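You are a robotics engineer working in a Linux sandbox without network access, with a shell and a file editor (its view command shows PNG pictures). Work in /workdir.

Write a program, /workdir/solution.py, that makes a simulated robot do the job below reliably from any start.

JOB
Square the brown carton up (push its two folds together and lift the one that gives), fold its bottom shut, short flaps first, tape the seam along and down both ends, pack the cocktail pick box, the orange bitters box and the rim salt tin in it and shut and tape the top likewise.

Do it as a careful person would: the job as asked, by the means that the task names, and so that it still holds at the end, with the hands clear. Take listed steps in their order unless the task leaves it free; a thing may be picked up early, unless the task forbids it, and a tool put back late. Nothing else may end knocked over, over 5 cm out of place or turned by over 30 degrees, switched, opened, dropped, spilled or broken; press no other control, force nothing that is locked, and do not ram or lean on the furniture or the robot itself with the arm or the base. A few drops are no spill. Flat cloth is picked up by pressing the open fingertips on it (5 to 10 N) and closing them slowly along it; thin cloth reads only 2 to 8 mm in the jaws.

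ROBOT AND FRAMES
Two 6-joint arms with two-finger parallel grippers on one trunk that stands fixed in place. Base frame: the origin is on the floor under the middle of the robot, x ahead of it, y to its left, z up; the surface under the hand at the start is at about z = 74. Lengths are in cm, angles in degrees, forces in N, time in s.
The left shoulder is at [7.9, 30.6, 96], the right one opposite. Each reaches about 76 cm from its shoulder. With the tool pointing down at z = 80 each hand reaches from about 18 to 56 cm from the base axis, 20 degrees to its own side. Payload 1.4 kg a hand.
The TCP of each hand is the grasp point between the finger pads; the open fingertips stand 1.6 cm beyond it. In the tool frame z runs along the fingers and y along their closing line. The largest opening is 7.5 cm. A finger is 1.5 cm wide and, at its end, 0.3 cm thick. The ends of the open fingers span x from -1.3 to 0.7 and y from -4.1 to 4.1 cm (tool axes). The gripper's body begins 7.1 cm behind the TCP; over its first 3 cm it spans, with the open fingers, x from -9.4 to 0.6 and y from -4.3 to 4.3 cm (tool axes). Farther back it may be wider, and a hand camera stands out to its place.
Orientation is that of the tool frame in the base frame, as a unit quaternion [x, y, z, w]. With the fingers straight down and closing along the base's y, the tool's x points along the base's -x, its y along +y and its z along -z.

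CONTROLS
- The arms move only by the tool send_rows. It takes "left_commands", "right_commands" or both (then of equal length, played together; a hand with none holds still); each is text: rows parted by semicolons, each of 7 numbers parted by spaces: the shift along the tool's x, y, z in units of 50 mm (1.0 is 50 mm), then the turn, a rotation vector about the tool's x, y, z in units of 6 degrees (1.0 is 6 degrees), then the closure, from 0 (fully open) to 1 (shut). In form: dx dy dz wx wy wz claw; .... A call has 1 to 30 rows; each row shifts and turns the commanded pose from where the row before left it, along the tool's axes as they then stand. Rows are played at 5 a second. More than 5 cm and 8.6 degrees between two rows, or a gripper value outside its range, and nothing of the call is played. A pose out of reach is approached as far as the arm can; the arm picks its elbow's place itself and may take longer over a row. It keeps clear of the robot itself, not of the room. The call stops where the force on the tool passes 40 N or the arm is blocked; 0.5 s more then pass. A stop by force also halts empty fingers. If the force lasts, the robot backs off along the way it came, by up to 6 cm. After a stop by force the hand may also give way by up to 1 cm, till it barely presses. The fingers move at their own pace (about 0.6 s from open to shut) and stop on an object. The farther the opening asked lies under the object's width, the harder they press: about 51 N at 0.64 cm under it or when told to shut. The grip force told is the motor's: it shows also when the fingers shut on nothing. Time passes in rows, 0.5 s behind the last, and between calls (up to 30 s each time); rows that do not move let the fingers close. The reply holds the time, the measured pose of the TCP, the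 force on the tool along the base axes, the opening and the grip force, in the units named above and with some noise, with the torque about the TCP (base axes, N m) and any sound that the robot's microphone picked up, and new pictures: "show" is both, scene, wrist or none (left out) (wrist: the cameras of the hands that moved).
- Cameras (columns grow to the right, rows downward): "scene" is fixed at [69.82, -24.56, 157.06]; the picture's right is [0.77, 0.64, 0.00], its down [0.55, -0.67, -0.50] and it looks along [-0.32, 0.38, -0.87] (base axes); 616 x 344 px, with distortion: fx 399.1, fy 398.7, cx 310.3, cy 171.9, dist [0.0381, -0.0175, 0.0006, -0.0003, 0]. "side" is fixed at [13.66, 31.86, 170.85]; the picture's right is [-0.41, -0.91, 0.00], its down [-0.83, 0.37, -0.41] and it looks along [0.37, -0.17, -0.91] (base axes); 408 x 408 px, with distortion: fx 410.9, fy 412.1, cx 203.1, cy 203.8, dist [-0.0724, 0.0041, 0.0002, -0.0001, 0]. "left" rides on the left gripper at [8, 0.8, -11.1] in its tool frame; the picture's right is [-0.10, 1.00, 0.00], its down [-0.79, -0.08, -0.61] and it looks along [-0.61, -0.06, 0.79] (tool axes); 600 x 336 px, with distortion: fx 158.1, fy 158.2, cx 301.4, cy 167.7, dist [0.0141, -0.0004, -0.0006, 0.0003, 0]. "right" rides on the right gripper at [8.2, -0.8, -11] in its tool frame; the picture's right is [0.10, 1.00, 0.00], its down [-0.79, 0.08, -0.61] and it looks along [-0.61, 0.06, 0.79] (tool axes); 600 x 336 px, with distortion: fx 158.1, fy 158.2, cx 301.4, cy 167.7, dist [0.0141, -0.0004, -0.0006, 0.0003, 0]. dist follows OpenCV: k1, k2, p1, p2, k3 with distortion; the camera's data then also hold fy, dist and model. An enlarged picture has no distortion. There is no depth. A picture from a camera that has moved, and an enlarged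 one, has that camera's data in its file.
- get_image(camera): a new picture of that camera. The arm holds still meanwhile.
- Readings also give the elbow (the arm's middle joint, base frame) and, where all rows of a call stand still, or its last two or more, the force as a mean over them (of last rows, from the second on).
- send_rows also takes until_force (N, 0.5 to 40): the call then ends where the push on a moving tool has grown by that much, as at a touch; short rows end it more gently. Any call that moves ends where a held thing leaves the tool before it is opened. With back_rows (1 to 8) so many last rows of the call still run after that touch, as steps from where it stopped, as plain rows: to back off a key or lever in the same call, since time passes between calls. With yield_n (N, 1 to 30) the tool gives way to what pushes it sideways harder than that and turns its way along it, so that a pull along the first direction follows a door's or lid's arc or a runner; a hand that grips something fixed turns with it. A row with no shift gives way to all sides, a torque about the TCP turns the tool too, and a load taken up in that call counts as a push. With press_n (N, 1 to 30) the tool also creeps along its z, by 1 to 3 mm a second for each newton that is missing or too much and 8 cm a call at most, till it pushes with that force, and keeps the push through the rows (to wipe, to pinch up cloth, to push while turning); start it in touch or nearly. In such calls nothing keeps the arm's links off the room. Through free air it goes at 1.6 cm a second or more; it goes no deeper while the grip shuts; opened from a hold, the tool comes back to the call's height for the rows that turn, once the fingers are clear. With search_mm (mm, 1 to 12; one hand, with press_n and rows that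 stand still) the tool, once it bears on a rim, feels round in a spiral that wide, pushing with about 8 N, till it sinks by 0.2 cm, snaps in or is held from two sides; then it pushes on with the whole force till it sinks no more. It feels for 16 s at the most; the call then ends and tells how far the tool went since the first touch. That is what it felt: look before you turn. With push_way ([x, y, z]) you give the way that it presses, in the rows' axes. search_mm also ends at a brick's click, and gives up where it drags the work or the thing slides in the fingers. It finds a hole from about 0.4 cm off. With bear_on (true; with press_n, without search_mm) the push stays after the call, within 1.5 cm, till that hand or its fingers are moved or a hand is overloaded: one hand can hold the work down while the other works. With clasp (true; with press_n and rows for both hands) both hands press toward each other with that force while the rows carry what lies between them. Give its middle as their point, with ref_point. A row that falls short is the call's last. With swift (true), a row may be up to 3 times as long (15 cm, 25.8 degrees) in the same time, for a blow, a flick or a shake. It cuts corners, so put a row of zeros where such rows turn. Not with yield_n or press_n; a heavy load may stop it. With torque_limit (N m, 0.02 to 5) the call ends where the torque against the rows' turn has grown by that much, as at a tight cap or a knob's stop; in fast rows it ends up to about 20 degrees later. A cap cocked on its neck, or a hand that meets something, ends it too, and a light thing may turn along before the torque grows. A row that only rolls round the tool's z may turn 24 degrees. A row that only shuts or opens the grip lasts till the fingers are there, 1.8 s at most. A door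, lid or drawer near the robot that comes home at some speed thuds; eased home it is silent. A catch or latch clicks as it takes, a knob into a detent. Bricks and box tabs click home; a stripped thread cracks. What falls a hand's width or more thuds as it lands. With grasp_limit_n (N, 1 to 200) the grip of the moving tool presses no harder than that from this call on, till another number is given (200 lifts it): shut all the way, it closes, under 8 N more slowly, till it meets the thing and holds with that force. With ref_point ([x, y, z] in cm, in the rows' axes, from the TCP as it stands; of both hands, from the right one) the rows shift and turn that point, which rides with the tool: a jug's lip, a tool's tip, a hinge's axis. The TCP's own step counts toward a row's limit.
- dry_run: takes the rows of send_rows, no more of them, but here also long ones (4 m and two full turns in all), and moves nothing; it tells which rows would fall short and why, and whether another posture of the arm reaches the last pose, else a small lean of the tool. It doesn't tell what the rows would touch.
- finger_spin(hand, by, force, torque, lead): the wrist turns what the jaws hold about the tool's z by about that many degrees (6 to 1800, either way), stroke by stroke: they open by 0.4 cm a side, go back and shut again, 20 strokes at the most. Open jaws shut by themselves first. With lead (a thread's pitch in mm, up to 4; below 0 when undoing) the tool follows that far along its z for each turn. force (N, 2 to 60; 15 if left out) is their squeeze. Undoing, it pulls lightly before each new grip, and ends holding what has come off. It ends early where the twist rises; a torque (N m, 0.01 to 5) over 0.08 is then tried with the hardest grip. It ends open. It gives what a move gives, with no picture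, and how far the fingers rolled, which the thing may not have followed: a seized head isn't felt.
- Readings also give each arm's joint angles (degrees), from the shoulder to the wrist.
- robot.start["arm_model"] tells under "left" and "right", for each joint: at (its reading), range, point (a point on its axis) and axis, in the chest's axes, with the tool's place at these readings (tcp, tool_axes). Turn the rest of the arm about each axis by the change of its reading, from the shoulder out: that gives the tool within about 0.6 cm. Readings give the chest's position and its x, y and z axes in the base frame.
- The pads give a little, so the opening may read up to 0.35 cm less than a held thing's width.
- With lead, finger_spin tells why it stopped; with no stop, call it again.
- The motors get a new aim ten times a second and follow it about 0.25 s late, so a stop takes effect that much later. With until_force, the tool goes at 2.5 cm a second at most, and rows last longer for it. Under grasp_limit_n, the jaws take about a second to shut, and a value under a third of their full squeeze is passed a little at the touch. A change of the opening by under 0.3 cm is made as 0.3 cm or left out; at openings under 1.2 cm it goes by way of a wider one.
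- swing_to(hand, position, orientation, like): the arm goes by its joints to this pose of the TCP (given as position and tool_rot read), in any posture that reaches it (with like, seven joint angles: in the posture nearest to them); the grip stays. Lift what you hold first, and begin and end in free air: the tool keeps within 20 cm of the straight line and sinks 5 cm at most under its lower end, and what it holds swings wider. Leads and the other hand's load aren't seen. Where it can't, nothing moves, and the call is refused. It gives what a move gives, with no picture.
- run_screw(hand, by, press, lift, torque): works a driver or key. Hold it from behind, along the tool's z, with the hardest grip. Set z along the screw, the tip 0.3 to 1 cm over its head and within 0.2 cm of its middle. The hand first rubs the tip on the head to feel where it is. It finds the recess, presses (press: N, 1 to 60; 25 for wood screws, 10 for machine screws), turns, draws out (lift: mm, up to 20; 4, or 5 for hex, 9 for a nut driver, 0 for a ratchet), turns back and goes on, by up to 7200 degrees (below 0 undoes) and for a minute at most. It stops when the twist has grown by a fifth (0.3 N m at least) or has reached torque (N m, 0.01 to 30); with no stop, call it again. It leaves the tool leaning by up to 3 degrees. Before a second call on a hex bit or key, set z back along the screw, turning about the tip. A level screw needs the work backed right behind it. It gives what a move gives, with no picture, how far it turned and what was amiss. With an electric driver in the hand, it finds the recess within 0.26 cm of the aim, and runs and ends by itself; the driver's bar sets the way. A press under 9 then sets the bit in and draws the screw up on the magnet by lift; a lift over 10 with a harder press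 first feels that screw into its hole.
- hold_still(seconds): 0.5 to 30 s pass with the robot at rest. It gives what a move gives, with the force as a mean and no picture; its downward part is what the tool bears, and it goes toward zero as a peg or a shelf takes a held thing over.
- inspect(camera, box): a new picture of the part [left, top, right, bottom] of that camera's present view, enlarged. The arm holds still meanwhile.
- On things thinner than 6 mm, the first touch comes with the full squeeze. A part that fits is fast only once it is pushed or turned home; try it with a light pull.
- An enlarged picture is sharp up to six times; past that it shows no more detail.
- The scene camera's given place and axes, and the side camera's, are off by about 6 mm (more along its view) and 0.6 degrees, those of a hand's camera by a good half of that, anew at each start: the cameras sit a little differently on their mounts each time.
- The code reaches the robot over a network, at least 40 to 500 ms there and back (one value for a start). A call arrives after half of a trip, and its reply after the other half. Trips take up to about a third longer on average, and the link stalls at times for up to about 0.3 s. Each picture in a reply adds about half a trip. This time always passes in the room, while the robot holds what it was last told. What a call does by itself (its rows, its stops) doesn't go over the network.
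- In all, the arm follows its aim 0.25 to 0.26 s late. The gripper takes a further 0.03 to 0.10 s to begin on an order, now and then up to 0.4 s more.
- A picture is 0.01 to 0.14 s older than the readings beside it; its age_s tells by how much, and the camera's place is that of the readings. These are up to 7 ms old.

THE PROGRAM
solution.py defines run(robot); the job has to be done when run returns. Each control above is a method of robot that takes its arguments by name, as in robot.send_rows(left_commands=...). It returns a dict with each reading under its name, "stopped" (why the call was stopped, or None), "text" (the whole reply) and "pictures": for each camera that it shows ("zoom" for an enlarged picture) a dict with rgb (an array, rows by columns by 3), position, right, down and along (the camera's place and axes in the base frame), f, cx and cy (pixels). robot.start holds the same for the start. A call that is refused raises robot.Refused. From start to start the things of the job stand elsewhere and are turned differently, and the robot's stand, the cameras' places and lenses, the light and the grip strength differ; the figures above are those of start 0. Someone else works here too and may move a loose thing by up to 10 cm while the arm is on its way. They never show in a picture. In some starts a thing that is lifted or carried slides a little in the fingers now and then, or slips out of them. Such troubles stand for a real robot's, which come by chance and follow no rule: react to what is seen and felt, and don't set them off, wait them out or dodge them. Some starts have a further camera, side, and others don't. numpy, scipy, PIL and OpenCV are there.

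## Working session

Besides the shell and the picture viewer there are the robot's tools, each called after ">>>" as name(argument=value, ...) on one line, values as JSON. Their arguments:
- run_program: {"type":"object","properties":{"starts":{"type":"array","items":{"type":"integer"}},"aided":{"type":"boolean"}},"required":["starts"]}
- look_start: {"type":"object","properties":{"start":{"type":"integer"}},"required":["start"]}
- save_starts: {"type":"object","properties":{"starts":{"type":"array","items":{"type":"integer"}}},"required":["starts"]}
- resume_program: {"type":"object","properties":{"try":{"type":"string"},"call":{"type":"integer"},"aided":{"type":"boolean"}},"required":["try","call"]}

Start 0 reads:
time: 0.0
left_position: [32.34, 39.34, 95.28]
left_tool_rot: [0.004, 1.0, 0.003, 0.002]
left_ft_force: [-0.5, -0.5, -0.4]
left_wrist_torque: [0.0, -0.01, 0.01]
left_width: 7.49
left_gripper_force: 0.0
left_joint angles: [-16.7, 10.6, 0.0, 99.1, 69.9, 90.3, -17.1]
left_elbow: [12.6, 32.0, 121.99]
right_position: [27.25, 1.28, 95.39]
right_tool_rot: [0.0, 1.0, 0.004, -0.001]
right_ft_force: [-0.3, 0.1, -1.6]
right_wrist_torque: [0.0, -0.03, -0.01]
right_width: 7.49
right_gripper_force: 0.0
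right_joint angles: [50.5, 29.7, 0.0, 72.9, 77.0, 89.6, 50.5]
right_elbow: [15.61, -18.4, 118.88]
chest position: [-0.01, 0.0, 96.01]
chest axes: [[1.0, -0.0004, 0.0], [0.0004, 1.0, 0.0], [0.0, 0.0, 1.0]]
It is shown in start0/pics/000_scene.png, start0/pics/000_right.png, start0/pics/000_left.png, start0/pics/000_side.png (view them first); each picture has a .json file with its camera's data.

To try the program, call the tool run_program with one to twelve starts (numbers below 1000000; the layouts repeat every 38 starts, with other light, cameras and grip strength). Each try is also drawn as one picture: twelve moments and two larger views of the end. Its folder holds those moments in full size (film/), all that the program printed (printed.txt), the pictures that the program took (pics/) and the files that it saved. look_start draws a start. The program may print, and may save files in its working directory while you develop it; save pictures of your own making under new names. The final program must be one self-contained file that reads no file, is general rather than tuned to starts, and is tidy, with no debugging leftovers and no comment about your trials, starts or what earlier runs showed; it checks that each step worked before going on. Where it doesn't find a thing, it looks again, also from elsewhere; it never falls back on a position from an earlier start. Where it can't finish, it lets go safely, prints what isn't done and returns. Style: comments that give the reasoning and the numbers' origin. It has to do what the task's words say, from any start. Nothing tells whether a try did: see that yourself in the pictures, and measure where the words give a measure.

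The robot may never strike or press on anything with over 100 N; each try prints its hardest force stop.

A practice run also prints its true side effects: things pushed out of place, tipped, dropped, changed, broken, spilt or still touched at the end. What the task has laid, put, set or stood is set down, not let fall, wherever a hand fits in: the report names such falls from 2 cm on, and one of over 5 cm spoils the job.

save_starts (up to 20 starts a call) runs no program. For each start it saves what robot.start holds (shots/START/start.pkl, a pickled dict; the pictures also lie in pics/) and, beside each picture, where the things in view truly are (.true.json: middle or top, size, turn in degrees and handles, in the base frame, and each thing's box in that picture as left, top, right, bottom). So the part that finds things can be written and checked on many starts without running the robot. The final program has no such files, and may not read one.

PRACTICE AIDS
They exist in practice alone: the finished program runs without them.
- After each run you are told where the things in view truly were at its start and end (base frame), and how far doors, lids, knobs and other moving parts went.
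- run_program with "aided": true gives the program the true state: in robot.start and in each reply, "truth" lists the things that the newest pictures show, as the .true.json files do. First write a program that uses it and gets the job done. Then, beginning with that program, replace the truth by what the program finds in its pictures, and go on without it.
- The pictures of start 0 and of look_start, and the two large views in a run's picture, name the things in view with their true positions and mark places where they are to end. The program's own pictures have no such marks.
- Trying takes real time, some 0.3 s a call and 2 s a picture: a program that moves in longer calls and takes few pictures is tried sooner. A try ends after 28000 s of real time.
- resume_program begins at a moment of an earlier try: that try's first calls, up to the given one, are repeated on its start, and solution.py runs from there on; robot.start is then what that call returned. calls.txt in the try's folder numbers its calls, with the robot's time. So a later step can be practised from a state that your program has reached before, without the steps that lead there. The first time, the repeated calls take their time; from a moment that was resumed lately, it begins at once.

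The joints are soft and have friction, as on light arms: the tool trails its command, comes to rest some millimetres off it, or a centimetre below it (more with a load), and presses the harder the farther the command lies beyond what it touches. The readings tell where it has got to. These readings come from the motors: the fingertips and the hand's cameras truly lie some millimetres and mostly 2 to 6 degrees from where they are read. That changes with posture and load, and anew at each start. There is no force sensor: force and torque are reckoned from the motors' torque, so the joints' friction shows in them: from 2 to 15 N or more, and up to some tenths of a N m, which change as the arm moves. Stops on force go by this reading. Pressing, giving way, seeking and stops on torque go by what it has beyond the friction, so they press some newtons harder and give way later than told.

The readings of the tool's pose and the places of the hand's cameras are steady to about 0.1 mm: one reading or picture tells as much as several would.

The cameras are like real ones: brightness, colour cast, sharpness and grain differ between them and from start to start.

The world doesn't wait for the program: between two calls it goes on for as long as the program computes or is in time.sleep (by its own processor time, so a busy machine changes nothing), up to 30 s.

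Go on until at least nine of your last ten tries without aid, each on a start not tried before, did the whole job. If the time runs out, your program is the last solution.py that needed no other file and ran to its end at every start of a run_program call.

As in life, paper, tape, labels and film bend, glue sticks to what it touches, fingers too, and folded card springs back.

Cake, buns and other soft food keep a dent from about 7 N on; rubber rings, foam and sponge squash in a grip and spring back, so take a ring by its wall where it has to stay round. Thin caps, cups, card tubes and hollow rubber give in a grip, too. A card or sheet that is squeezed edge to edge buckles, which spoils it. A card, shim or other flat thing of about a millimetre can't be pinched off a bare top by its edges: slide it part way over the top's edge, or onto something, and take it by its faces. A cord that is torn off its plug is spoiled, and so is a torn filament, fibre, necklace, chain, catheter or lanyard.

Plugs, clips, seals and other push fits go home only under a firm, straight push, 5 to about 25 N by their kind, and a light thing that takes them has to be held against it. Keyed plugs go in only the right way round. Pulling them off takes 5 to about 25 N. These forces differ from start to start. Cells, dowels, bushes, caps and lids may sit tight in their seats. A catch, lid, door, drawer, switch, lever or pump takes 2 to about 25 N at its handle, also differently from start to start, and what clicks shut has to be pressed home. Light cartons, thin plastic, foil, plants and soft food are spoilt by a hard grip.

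```bash
cd /workdir; ls -laR . | head -50; cat start0/pics/*.json
```

```text
.:
total 16
drwxr-xr-x  4 agent agent 4096 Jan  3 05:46 .
drwxr-xr-x 22 root  root  4096 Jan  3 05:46 ..
drwxr-xr-x  2 agent agent 4096 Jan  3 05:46 pics
drwxr-xr-x  3 agent agent 4096 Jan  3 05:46 start0

./pics:
total 8
drwxr-xr-x 2 agent agent 4096 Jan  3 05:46 .
drwxr-xr-x 4 agent agent 4096 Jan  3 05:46 ..

./start0:
total 12
drwxr-xr-x 3 agent agent 4096 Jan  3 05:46 .
drwxr-xr-x 4 agent agent 4096 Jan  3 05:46 ..
drwxr-xr-x 2 agent agent 4096 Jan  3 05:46 pics

./start0/pics:
total 1236
drwxr-xr-x 2 agent agent   4096 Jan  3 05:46 .
drwxr-xr-x 3 agent agent   4096 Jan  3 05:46 ..
-rw-r--r-- 1 agent agent    273 Jan  1  1970 000_left.json
-rw-r--r-- 1 agent agent 319093 Jan  1  1970 000_left.png
-rw-r--r-- 1 agent agent    271 Jan  1  1970 000_right.json
-rw-r--r-- 1 agent agent 329855 Jan  1  1970 000_right.png
-rw-r--r-- 1 agent agent    274 Jan  1  1970 000_scene.json
-rw-r--r-- 1 agent agent 342853 Jan  1  1970 000_scene.png
-rw-r--r-- 1 agent agent    273 Jan  1  1970 000_side.json
-rw-r--r-- 1 agent agent 242416 Jan  1  1970 000_side.png
{"position": [24.08, 40.09, 106.32], "right": [0.1054, 0.9944, 0.007], "down": [0.783, -0.0873, 0.616], "along": [0.6131, -0.0595, -0.7877], "f": 158.1, "cx": 301.4, "cy": 167.7, "fy": 158.2, "dist": [0.0141, -0.0004, -0.0006, 0.0003, 0], "model": "radial", "age_s": 0.054}{"position": [19.15, 0.37, 106.4], "right": [-0.0973, 0.9952, 0.0091], "down": [0.788, 0.0715, 0.6115], "along": [0.608, 0.0667, -0.7912], "f": 158.1, "cx": 301.4, "cy": 167.7, "fy": 158.2, "dist": [0.0141, -0.0004, -0.0006, 0.0003, 0], "model": "radial", "age_s": 0.046}{"position": [69.82, -24.56, 157.06], "right": [0.7717, 0.6359, 0.0], "down": [0.5517, -0.6695, -0.4974], "along":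 [-0.3163, 0.3839, -0.8675], "f": 399.1, "cx": 310.3, "cy": 171.9, "fy": 398.7, "dist": [0.0381, -0.0175, 0.0006, -0.0003, 0], "model": "radial", "age_s": 0.07}{"position": [13.66, 31.86, 170.85], "right": [-0.4102, -0.912, 0.0], "down": [-0.832, 0.3742, -0.4095], "along": [0.3735, -0.168, -0.9123], "f": 410.9, "cx": 203.1, "cy": 203.8, "fy": 412.1, "dist": [-0.0724, 0.0041, 0.0002, -0.0001, 0], "model": "radial", "age_s": 0.071}
```

View /workdir/start0/pics/000_scene.png

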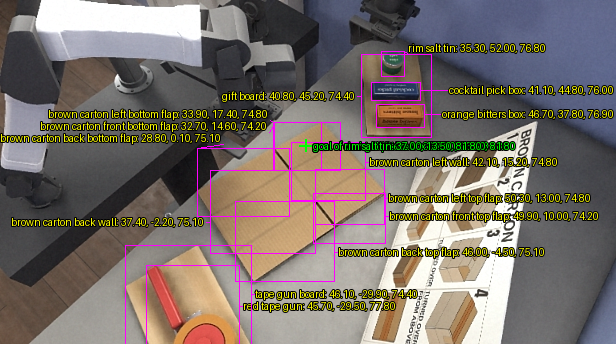

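View /workdir/start0/pics/000_side.png

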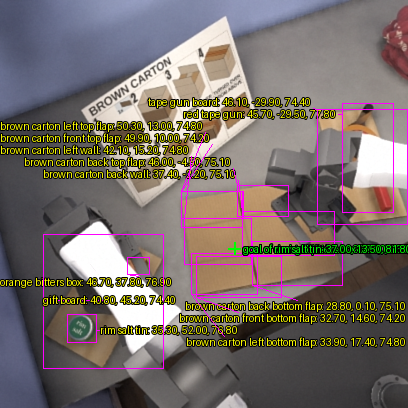

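View /workdir/start0/pics/000_left.png

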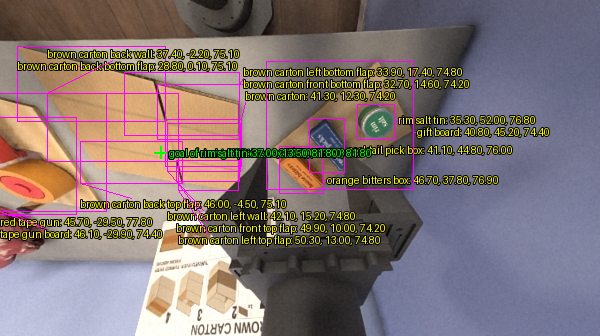

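View /workdir/start0/pics/000_right.png

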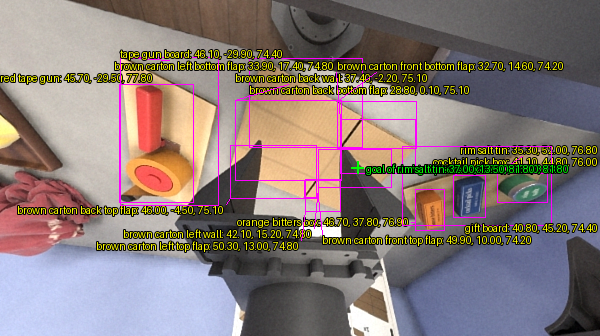

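>>> save_starts(starts=[0,1,2,3,4,5,6,7,8,9,10,11,12,13,14,15,16,17,18,19])

```text
shots/0: start.pkl, pics/000_scene.true.json, pics/000_right.true.json, pics/000_left.true.json, pics/000_side.true.json
shots/1: start.pkl, pics/000_scene.true.json, pics/000_right.true.json, pics/000_left.true.json, pics/000_side.true.json
shots/2: start.pkl, pics/000_scene.true.json, pics/000_right.true.json, pics/000_left.true.json, pics/000_side.true.json
shots/3: start.pkl, pics/000_scene.true.json, pics/000_right.true.json, pics/000_left.true.json, pics/000_side.true.json
shots/4: start.pkl, pics/000_scene.true.json, pics/000_right.true.json, pics/000_left.true.json, pics/000_side.true.json
shots/5: start.pkl, pics/000_scene.true.json, pics/000_right.true.json, pics/000_left.true.json, pics/000_side.true.json
shots/6: start.pkl, pics/000_scene.true.json, pics/000_right.true.json, pics/000_left.true.json, pics/000_side.true.json
shots/7: start.pkl, pics/000_scene.true.json, pics/000_right.true.json, pics/000_left.true.json, pics/000_side.true.json
shots/8: start.pkl, pics/000_scene.true.json, pics/000_right.true.json, pics/000_left.true.json, pics/000_side.true.json
shots/9: start.pkl, pics/000_scene.true.json, pics/000_right.true.json, pics/000_left.true.json, pics/000_side.true.json
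shots/10: start.pkl, pics/000_scene.true.json, pics/000_right.true.json, pics/000_left.true.json, pics/000_side.true.json
shots/11: start.pkl, pics/000_scene.true.json, pics/000_right.true.json, pics/000_left.true.json, pics/000_side.true.json
shots/12: start.pkl, pics/000_scene.true.json, pics/000_right.true.json, pics/000_left.true.json, pics/000_side.true.json
shots/13: start.pkl, pics/000_scene.true.json, pics/000_right.true.json, pics/000_left.true.json, pics/000_side.true.json
shots/14: start.pkl, pics/000_scene.true.json, pics/000_right.true.json, pics/000_left.true.json, pics/000_side.true.json
shots/15: start.pkl, pics/000_scene.true.json, pics/000_right.true.json, pics/000_left.true.json, pics/000_side.true.json
shots/16: start.pkl, pics/000_scene.true.json, pics/000_right.true.json, pics/000_left.true.json, pics/000_side.true.json
shots/17: start.pkl, pics/000_scene.true.json, pics/000_right.true.json, pics/000_left.true.json, pics/000_side.true.json
shots/18: start.pkl, pics/000_scene.true.json, pics/000_right.true.json, pics/000_left.true.json, pics/000_side.true.json
shots/19: start.pkl, pics/000_scene.true.json, pics/000_right.true.json, pics/000_left.true.json, pics/000_side.true.json
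```

```bash
cd /workdir; nproc; free -g; python3 -c "import sys; print(sys.version)"; pip list 2>/dev/null | head -50
```

```text
2
               total        used        free      shared  buff/cache   available
Mem:               3           0           3           0           0           3
Swap:              0           0           0
3.13.15 (main, Aug  5 2026, 12:25:43) [GCC 15.3.0]
```

```bash
cd /workdir; ls shots/0/pics; python3 -c "
import json,pickle
for c in ['scene','right']:
    d=json.load(open('shots/0/pics/000_%s.true.json'%c))
    print(c)
    for k in (d if isinstance(d,list) else d.items()): print(k)
s=pickle.load(open('shots/0/start.pkl','rb'))
for k,v in s.items():
    if k!='pictures': print(k,repr(v))
for c,p in s['pictures'].items():
    print(c,{k:(v if k!='rgb' else v.shape) for k,v in p.items()})
import numpy,scipy,cv2,PIL
print(numpy.__version__,scipy.__version__,cv2.__version__,PIL.__version__)
"; python3 -c "import matplotlib; print(matplotlib.__version__)"; python3 -c "import mujoco"
```

```text
000_left.json
000_left.png
000_left.true.json
000_right.json
000_right.png
000_right.true.json
000_scene.json
000_scene.png
000_scene.true.json
000_side.json
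000_side.png
000_side.true.json
scene
('time_s', 0.0)
('things', [{'name': 'brown carton', 'centre': [41.3, 12.3, 74.2], 'size': [21.0, 10.1, 0.4], 'yaw': -105.0, 'tilt': 0, 'foot_top_z': [74.0, 74.3]}, {'name': 'cocktail pick box', 'centre': [41.1, 44.8, 76.0], 'size': [12.0, 4.5, 2.2], 'yaw': -141.0, 'tilt': 0, 'foot_top_z': [74.9, 77.1], 'box': [371, 82, 420, 100]}, {'name': 'brown carton inside', 'top': [37.0, 13.5, 81.8], 'size': [19.8, 13.8], 'yaw': -105.0}, {'name': 'orange bitters box', 'centre': [46.7, 37.8, 76.9], 'size': [11.0, 4.0, 4.0], 'yaw': -141.0, 'tilt': 0, 'foot_top_z': [74.9, 78.9], 'box': [376, 104, 424, 127]}, {'name': 'rim salt tin', 'centre': [35.3, 52.0, 76.8], 'size': [5.5, 5.5, 3.8], 'yaw': -141.0, 'tilt': 0, 'foot_top_z': [74.9, 78.7], 'box': [381, 51, 404, 76]}, {'name': 'brown carton back bottom flap', 'centre': [28.8, 0.1, 75.1], 'handles': [[25.1, -2.4, 75.1]], 'moves': 'turns', 'axis': [-0.26, -0.97, 0.0], 'pivot': [32.5, -0.9, 75.1], 'now': 0.0, 'shut_open': [90.0, 0.0], 'box': [197, 148, 289, 216]}, {'name': 'brown carton back wall', 'centre': [37.4, -2.2, 75.1], 'moves': 'turns', 'axis': [-0.97, 0.26, 0.0], 'pivot': [34.7, -12.3, 74.9], 'now': 178.0, 'shut_open': [90.0, 0.0], 'box': [210, 170, 315, 253]}, {'name': 'gift board', 'centre': [40.8, 45.2, 74.4], 'size': [16.0, 28.0, 0.9], 'yaw': -141.0, 'tilt': 0, 'foot_top_z': [74.0, 74.9], 'box': [361, 54, 431, 137]}, {'name': 'brown carton front bottom flap', 'centre': [32.7, 14.6, 74.2], 'handles': [[30.7, 18.7, 74.2]], 'moves': 'turns', 'axis': [0.26, 0.97, 0.0], 'pivot': [36.4, 13.6, 74.2], 'now': 0.0, 'shut_open': [90.0, 0.0], 'box': [273, 122, 321, 170]}, {'name': 'brown carton back top flap', 'centre': [46.0, -4.5, 75.1], 'handles': [[48.9, -5.2, 75.1]], 'moves': 'turns', 'axis': [0.26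, 0.97, 0.0], 'pivot': [42.3, -3.5, 75.1], 'now': 0.0, 'shut_open': [90.0, 0.0], 'box': [235, 201, 334, 281]}, {'name': 'brown carton left bottom flap', 'centre': [33.9, 17.4, 74.8], 'handles': [[30.4, 15.9, 74.9]], 'moves': 'turns', 'axis': [-0.26, -0.97, 0.03], 'pivot': [37.6, 16.4, 74.8], 'now': 0.0, 'shut_open': [90.0, 0.0], 'box': [274, 122, 340, 170]}, {'name': 'brown carton left wall', 'centre': [42.1, 15.2, 74.8], 'moves': 'turns', 'axis': [-0.97, 0.26, 0.0], 'pivot': [40.1, 8.0, 74.9], 'now': 2.0, 'shut_open': [90.0, 0.0], 'box': [291, 142, 365, 200]}, {'name': 'brown carton front top flap', 'centre': [49.9, 10.0, 74.2], 'handles': [[52.8, 9.2, 74.2]], 'moves': 'turns', 'axis': [-0.26, -0.97, 0.0], 'pivot': [46.2, 11.0, 74.2], 'now': 0.0, 'shut_open': [90.0, 0.0], 'box': [313, 193, 385, 243]}, {'name': 'brown carton left top flap', 'centre': [50.3, 13.0, 74.8], 'handles': [[53.2, 12.2, 74.8]], 'moves': 'turns', 'axis': [0.26, 0.97, -0.03], 'pivot': [46.6, 14.0, 74.8], 'now': 0.0, 'shut_open': [90.0, 0.0], 'box': [315, 169, 384, 224]}, {'name': 'red tape gun', 'centre': [45.7, -29.5, 77.8], 'size': [30.7, 12.5, 5.8], 'yaw': -17.0, 'tilt': 0, 'foot_top_z': [74.9, 80.7], 'handles': [[36.3, -28.4, 77.8]], 'box': [146, 265, 239, 346]}, {'name': 'tape gun board', 'centre': [46.1, -29.9, 74.4], 'size': [16.0, 34.0, 0.9], 'yaw': -107.0, 'tilt': 0, 'foot_top_z': [74.0, 74.9], 'box': [125, 245, 251, 346]}])
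right
('time_s', 0.0)
('things', [{'name': 'brown carton', 'centre': [41.3, 12.3, 74.2], 'size': [21.0, 10.1, 0.4], 'yaw': -105.0, 'tilt': 0, 'foot_top_z': [74.0, 74.3]}, {'name': 'cocktail pick box', 'centre': [41.1, 44.8, 76.0], 'size': [12.0, 4.5, 2.2], 'yaw': -141.0, 'tilt': 0, 'foot_top_z': [74.9, 77.1], 'box': [453, 175, 485, 217]}, {'name': 'brown carton inside', 'top': [37.0, 13.5, 81.8], 'size': [19.8, 13.8], 'yaw': -105.0}, {'name': 'orange bitters box', 'centre': [46.7, 37.8, 76.9], 'size': [11.0, 4.0, 4.0], 'yaw': -141.0, 'tilt': 0, 'foot_top_z': [74.9, 78.9], 'box': [415, 189, 444, 230]}, {'name': 'rim salt tin', 'centre': [35.3, 52.0, 76.8], 'size': [5.5, 5.5, 3.8], 'yaw': -141.0, 'tilt': 0, 'foot_top_z': [74.9, 78.7], 'box': [497, 173, 547, 202]}, {'name': 'brown carton back bottom flap', 'centre': [28.8, 0.1, 75.1], 'handles': [[25.1, -2.4, 75.1]], 'moves': 'turns', 'axis': [-0.26, -0.97, 0.0], 'pivot': [32.5, -0.9, 75.1], 'now': 0.0, 'shut_open': [90.0, 0.0], 'box': [249, 58, 362, 147]}, {'name': 'brown carton back wall', 'centre': [37.4, -2.2, 75.1], 'moves': 'turns', 'axis': [-0.97, 0.26, 0.0], 'pivot': [34.7, -12.3, 74.9], 'now': 178.0, 'shut_open': [90.0, 0.0], 'box': [235, 100, 341, 180]}, {'name': 'gift board', 'centre': [40.8, 45.2, 74.4], 'size': [16.0, 28.0, 0.9], 'yaw': -141.0, 'tilt': 0, 'foot_top_z': [74.0, 74.9], 'box': [402, 146, 551, 225]}, {'name': 'brown carton front bottom flap', 'centre': [32.7, 14.6, 74.2], 'handles': [[30.7, 18.7, 74.2]], 'moves': 'turns', 'axis': [0.26, 0.97, 0.0], 'pivot': [36.4, 13.6, 74.2], 'now': 0.0, 'shut_open': [90.0, 0.0], 'box': [337, 101, 416, 148]}, {'name': 'brown carton back top flap', 'centre': [46.0, -4.5, 75.1], 'handles': [[48.9, -5.2, 75.1]], 'moves': 'turns', 'axis': [0.26, 0.97, 0.0], 'pivot': [42.3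, -3.5, 75.1], 'now': 0.0, 'shut_open': [90.0, 0.0], 'box': [230, 145, 316, 198]}, {'name': 'brown carton left bottom flap', 'centre': [33.9, 17.4, 74.8], 'handles': [[30.4, 15.9, 74.9]], 'moves': 'turns', 'axis': [-0.26, -0.97, 0.03], 'pivot': [37.6, 16.4, 74.8], 'now': 0.0, 'shut_open': [90.0, 0.0], 'box': [340, 119, 415, 173]}, {'name': 'brown carton left wall', 'centre': [42.1, 15.2, 74.8], 'moves': 'turns', 'axis': [-0.97, 0.26, 0.0], 'pivot': [40.1, 8.0, 74.9], 'now': 2.0, 'shut_open': [90.0, 0.0], 'box': [318, 149, 391, 187]}, {'name': 'brown carton front top flap', 'centre': [49.9, 10.0, 74.2], 'handles': [[52.8, 9.2, 74.2]], 'moves': 'turns', 'axis': [-0.26, -0.97, 0.0], 'pivot': [46.2, 11.0, 74.2], 'now': 0.0, 'shut_open': [90.0, 0.0], 'box': [304, 180, 318, 197]}, {'name': 'brown carton left top flap', 'centre': [50.3, 13.0, 74.8], 'handles': [[53.2, 12.2, 74.8]], 'moves': 'turns', 'axis': [0.26, 0.97, -0.03], 'pivot': [46.6, 14.0, 74.8], 'now': 0.0, 'shut_open': [90.0, 0.0], 'box': [305, 179, 340, 211]}, {'name': 'red tape gun', 'centre': [45.7, -29.5, 77.8], 'size': [30.7, 12.5, 5.8], 'yaw': -17.0, 'tilt': 0, 'foot_top_z': [74.9, 80.7], 'handles': [[36.3, -28.4, 77.8]], 'box': [119, 84, 193, 202]}, {'name': 'tape gun board', 'centre': [46.1, -29.9, 74.4], 'size': [16.0, 34.0, 0.9], 'yaw': -107.0, 'tilt': 0, 'foot_top_z': [74.0, 74.9], 'box': [120, 57, 218, 205]}])
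stopped None
text 'time: 0.0\nleft_position: [32.34, 39.34, 95.28]\nleft_tool_rot: [0.004, 1.0, 0.003, 0.002]\nleft_ft_force: [-0.5, -0.5, -0.4]\nleft_wrist_torque: [0.0, -0.01, 0.01]\nleft_width: 7.49\nleft_gripper_force: 0.0\nleft_joint angles: [-16.7, 10.6, 0.0, 99.1, 69.9, 90.3, -17.1]\nleft_elbow: [12.6, 32.0, 121.99]\nright_position: [27.25, 1.28, 95.39]\nright_tool_rot: [0.0, 1.0, 0.004, -0.001]\nright_ft_force: [-0.3, 0.1, -1.6]\nright_wrist_torque: [0.0, -0.03, -0.01]\nright_width: 7.49\nright_gripper_force: 0.0\nright_joint angles: [50.5, 29.7, 0.0, 72.9, 77.0, 89.6, 50.5]\nright_elbow: [15.61, -18.4, 118.88]\nchest position: [-0.01, 0.0, 96.01]\nchest axes: [[1.0, -0.0004, 0.0], [0.0004, 1.0, 0.0], [0.0, 0.0, 1.0]]'
time 0.0
left_position [32.34, 39.34, 95.28]
left_tool_rot [0.004, 1.0, 0.003, 0.002]
left_ft_force [-0.5, -0.5, -0.4]
left_wrist_torque [0.0, -0.01, 0.01]
left_width 7.49
left_gripper_force 0.0
left_joint angles [-16.7, 10.6, 0.0, 99.1, 69.9, 90.3, -17.1]
left_elbow [12.6, 32.0, 121.99]
right_position [27.25, 1.28, 95.39]
right_tool_rot [0.0, 1.0, 0.004, -0.001]
right_ft_force [-0.3, 0.1, -1.6]
right_wrist_torque [0.0, -0.03, -0.01]
right_width 7.49
right_gripper_force 0.0
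right_joint angles [50.5, 29.7, 0.0, 72.9, 77.0, 89.6, 50.5]
right_elbow [15.61, -18.4, 118.88]
chest position [-0.01, 0.0, 96.01]
chest axes [[1.0, -0.0004, 0.0], [0.0004, 1.0, 0.0], [0.0, 0.0, 1.0]]
arm_model {'left': {'at': [-16.74, 10.57, 0.0, 99.12, 69.9, 90.27, -17.15], 'range': [[-148.0, 173.0], [-88.0, 118.0], [0.0, 0.0], [2.0, 175.0], [-88.0, 88.0], [2.0, 178.0], [-118.0, 118.0]], 'point': [[6.0, 30.0, -4.09], [7.92, 30.57, 0.0], [7.92, 30.57, 0.0], [12.55, 31.97, 25.95], [36.58, 39.19, 23.35], [40.41, 40.35, 15.97], [36.65, 39.24, 12.42]], 'axis': [[0.0, 0.0, -1.0], [-0.288, 0.9576, 0.0], [0.0, 0.0, 0.0], [-0.288, 0.9576, 0.0], [-0.288, 0.9576, 0.0], [0.9576, 0.288, 0.0071], [-0.0055, -0.0066, 1.0]], 'slides': [False, False, False, False, False, False, False], 'tcp': [32.32, 39.35, -0.71], 'tool_axes': [[-1.0, 0.0072, -0.0054], [0.0071, 1.0, 0.0066], [0.0055, 0.0066, -1.0]]}, 'right': {'at': [50.49, 29.73, 0.0, 72.93, 77.01, 89.58, 50.46], 'range': [[-148.0, 173.0], [-88.0, 118.0], [0.0, 0.0], [2.0, 175.0], [-88.0, 88.0], [2.0, 178.0], [-118.0, 118.0]], 'point': [[6.0, -30.0, -4.09], [7.27, -28.46, 0.0], [7.27, -28.46, 0.0], [15.6, -18.35, 22.92], [31.64, 1.1, 23.41], [34.19, 4.18, 16.03], [31.67, 1.17, 12.48]], 'axis': [[0.0, 0.0, 1.0], [-0.7716, 0.6362, 0.0], [0.0, 0.0, 0.0], [-0.7716, 0.6362, 0.0], [-0.7716, 0.6362, 0.0], [-0.6362, -0.7715, -0.0059], [-0.0019, 0.0092, -1.0]], 'slides': [False, False, False, False, False, False, False], 'tcp': [27.24, 1.29, -0.61], 'tool_axes': [[-1.0, -0.0006, 0.0019], [-0.0006, 1.0, 0.0092], [-0.0019, 0.0092, -1.0]]}}
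scene {'position': array([ 69.82, -24.56, 157.06]), 'right': array([0.7717, 0.6359, 0.    ]), 'down': array([ 0.5517, -0.6695, -0.4974]), 'along': array([-0.3163,  0.3839, -0.8675]), 'f': 399.1, 'cx': 310.3, 'cy': 171.9, 'fy': 398.7, 'dist': array([ 0.0381, -0.0175,  0.0006, -0.0003,  0.    ]), 'model': 'radial', 'age_s': 0.07, 'rgb': (344, 616, 3)}
right {'position': array([ 19.15,   0.37, 106.4 ]), 'right': array([-0.0973,  0.9952,  0.0091]), 'down': array([0.788 , 0.0715, 0.6115]), 'along': array([ 0.608 ,  0.0667, -0.7912]), 'f': 158.1, 'cx': 301.4, 'cy': 167.7, 'fy': 158.2, 'dist': array([ 0.0141, -0.0004, -0.0006,  0.0003,  0.    ]), 'model': 'radial', 'age_s': 0.046, 'rgb': (336, 600, 3)}
left {'position': array([ 24.08,  40.09, 106.32]), 'right': array([0.1054, 0.9944, 0.007 ]), 'down': array([ 0.783 , -0.0873,  0.616 ]), 'along': array([ 0.6131, -0.0595, -0.7877]), 'f': 158.1, 'cx': 301.4, 'cy': 167.7, 'fy': 158.2, 'dist': array([ 0.0141, -0.0004, -0.0006,  0.0003,  0.    ]), 'model': 'radial', 'age_s': 0.054, 'rgb': (336, 600, 3)}
side {'position': array([ 13.66,  31.86, 170.85]), 'right': array([-0.4102, -0.912 ,  0.    ]), 'down': array([-0.832 ,  0.3742, -0.4095]), 'along': array([ 0.3735, -0.168 , -0.9123]), 'f': 410.9, 'cx': 203.1, 'cy': 203.8, 'fy': 412.1, 'dist': array([-0.0724,  0.0041,  0.0002, -0.0001,  0.    ]), 'model': 'radial', 'age_s': 0.071, 'rgb': (408, 408, 3)}
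2.3.5 1.16.1 4.12.0 12.3.0Traceback (most recent call last):
  File "<string>", line 1, in <module>
    import matplotlib; print(matplotlib.__version__)
    ^^^^^^^^^^^^^^^^^
ModuleNotFoundError: No module named 'matplotlib'
```

>>> save_starts(starts=[20,21,22,23,24,25,26,27,28,29,30,31,32,33,34,35,36,37,38,39])

```text
shots/20: start.pkl, pics/000_scene.true.json, pics/000_right.true.json, pics/000_left.true.json, pics/000_side.true.json
shots/21: start.pkl, pics/000_scene.true.json, pics/000_right.true.json, pics/000_left.true.json, pics/000_side.true.json
shots/22: start.pkl, pics/000_scene.true.json, pics/000_right.true.json, pics/000_left.true.json, pics/000_side.true.json
shots/23: start.pkl, pics/000_scene.true.json, pics/000_right.true.json, pics/000_left.true.json, pics/000_side.true.json
shots/24: start.pkl, pics/000_scene.true.json, pics/000_right.true.json, pics/000_left.true.json, pics/000_side.true.json
shots/25: start.pkl, pics/000_scene.true.json, pics/000_right.true.json, pics/000_left.true.json, pics/000_side.true.json
shots/26: start.pkl, pics/000_scene.true.json, pics/000_right.true.json, pics/000_left.true.json, pics/000_side.true.json
shots/27: start.pkl, pics/000_scene.true.json, pics/000_right.true.json, pics/000_left.true.json, pics/000_side.true.json
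shots/28: start.pkl, pics/000_scene.true.json, pics/000_right.true.json, pics/000_left.true.json, pics/000_side.true.json
shots/29: start.pkl, pics/000_scene.true.json, pics/000_right.true.json, pics/000_left.true.json, pics/000_side.true.json
shots/30: start.pkl, pics/000_scene.true.json, pics/000_right.true.json, pics/000_left.true.json, pics/000_side.true.json
shots/31: start.pkl, pics/000_scene.true.json, pics/000_right.true.json, pics/000_left.true.json, pics/000_side.true.json
shots/32: start.pkl, pics/000_scene.true.json, pics/000_right.true.json, pics/000_left.true.json, pics/000_side.true.json
shots/33: start.pkl, pics/000_scene.true.json, pics/000_right.true.json, pics/000_left.true.json, pics/000_side.true.json
shots/34: start.pkl, pics/000_scene.true.json, pics/000_right.true.json, pics/000_left.true.json, pics/000_side.true.json
shots/35: start.pkl, pics/000_scene.true.json, pics/000_right.true.json, pics/000_left.true.json, pics/000_side.true.json
shots/36: start.pkl, pics/000_scene.true.json, pics/000_right.true.json, pics/000_left.true.json, pics/000_side.true.json
shots/37: start.pkl, pics/000_scene.true.json, pics/000_right.true.json, pics/000_left.true.json, pics/000_side.true.json
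shots/38: start.pkl, pics/000_scene.true.json, pics/000_right.true.json, pics/000_left.true.json, pics/000_side.true.json
shots/39: start.pkl, pics/000_scene.true.json, pics/000_right.true.json, pics/000_left.true.json, pics/000_side.true.json
```

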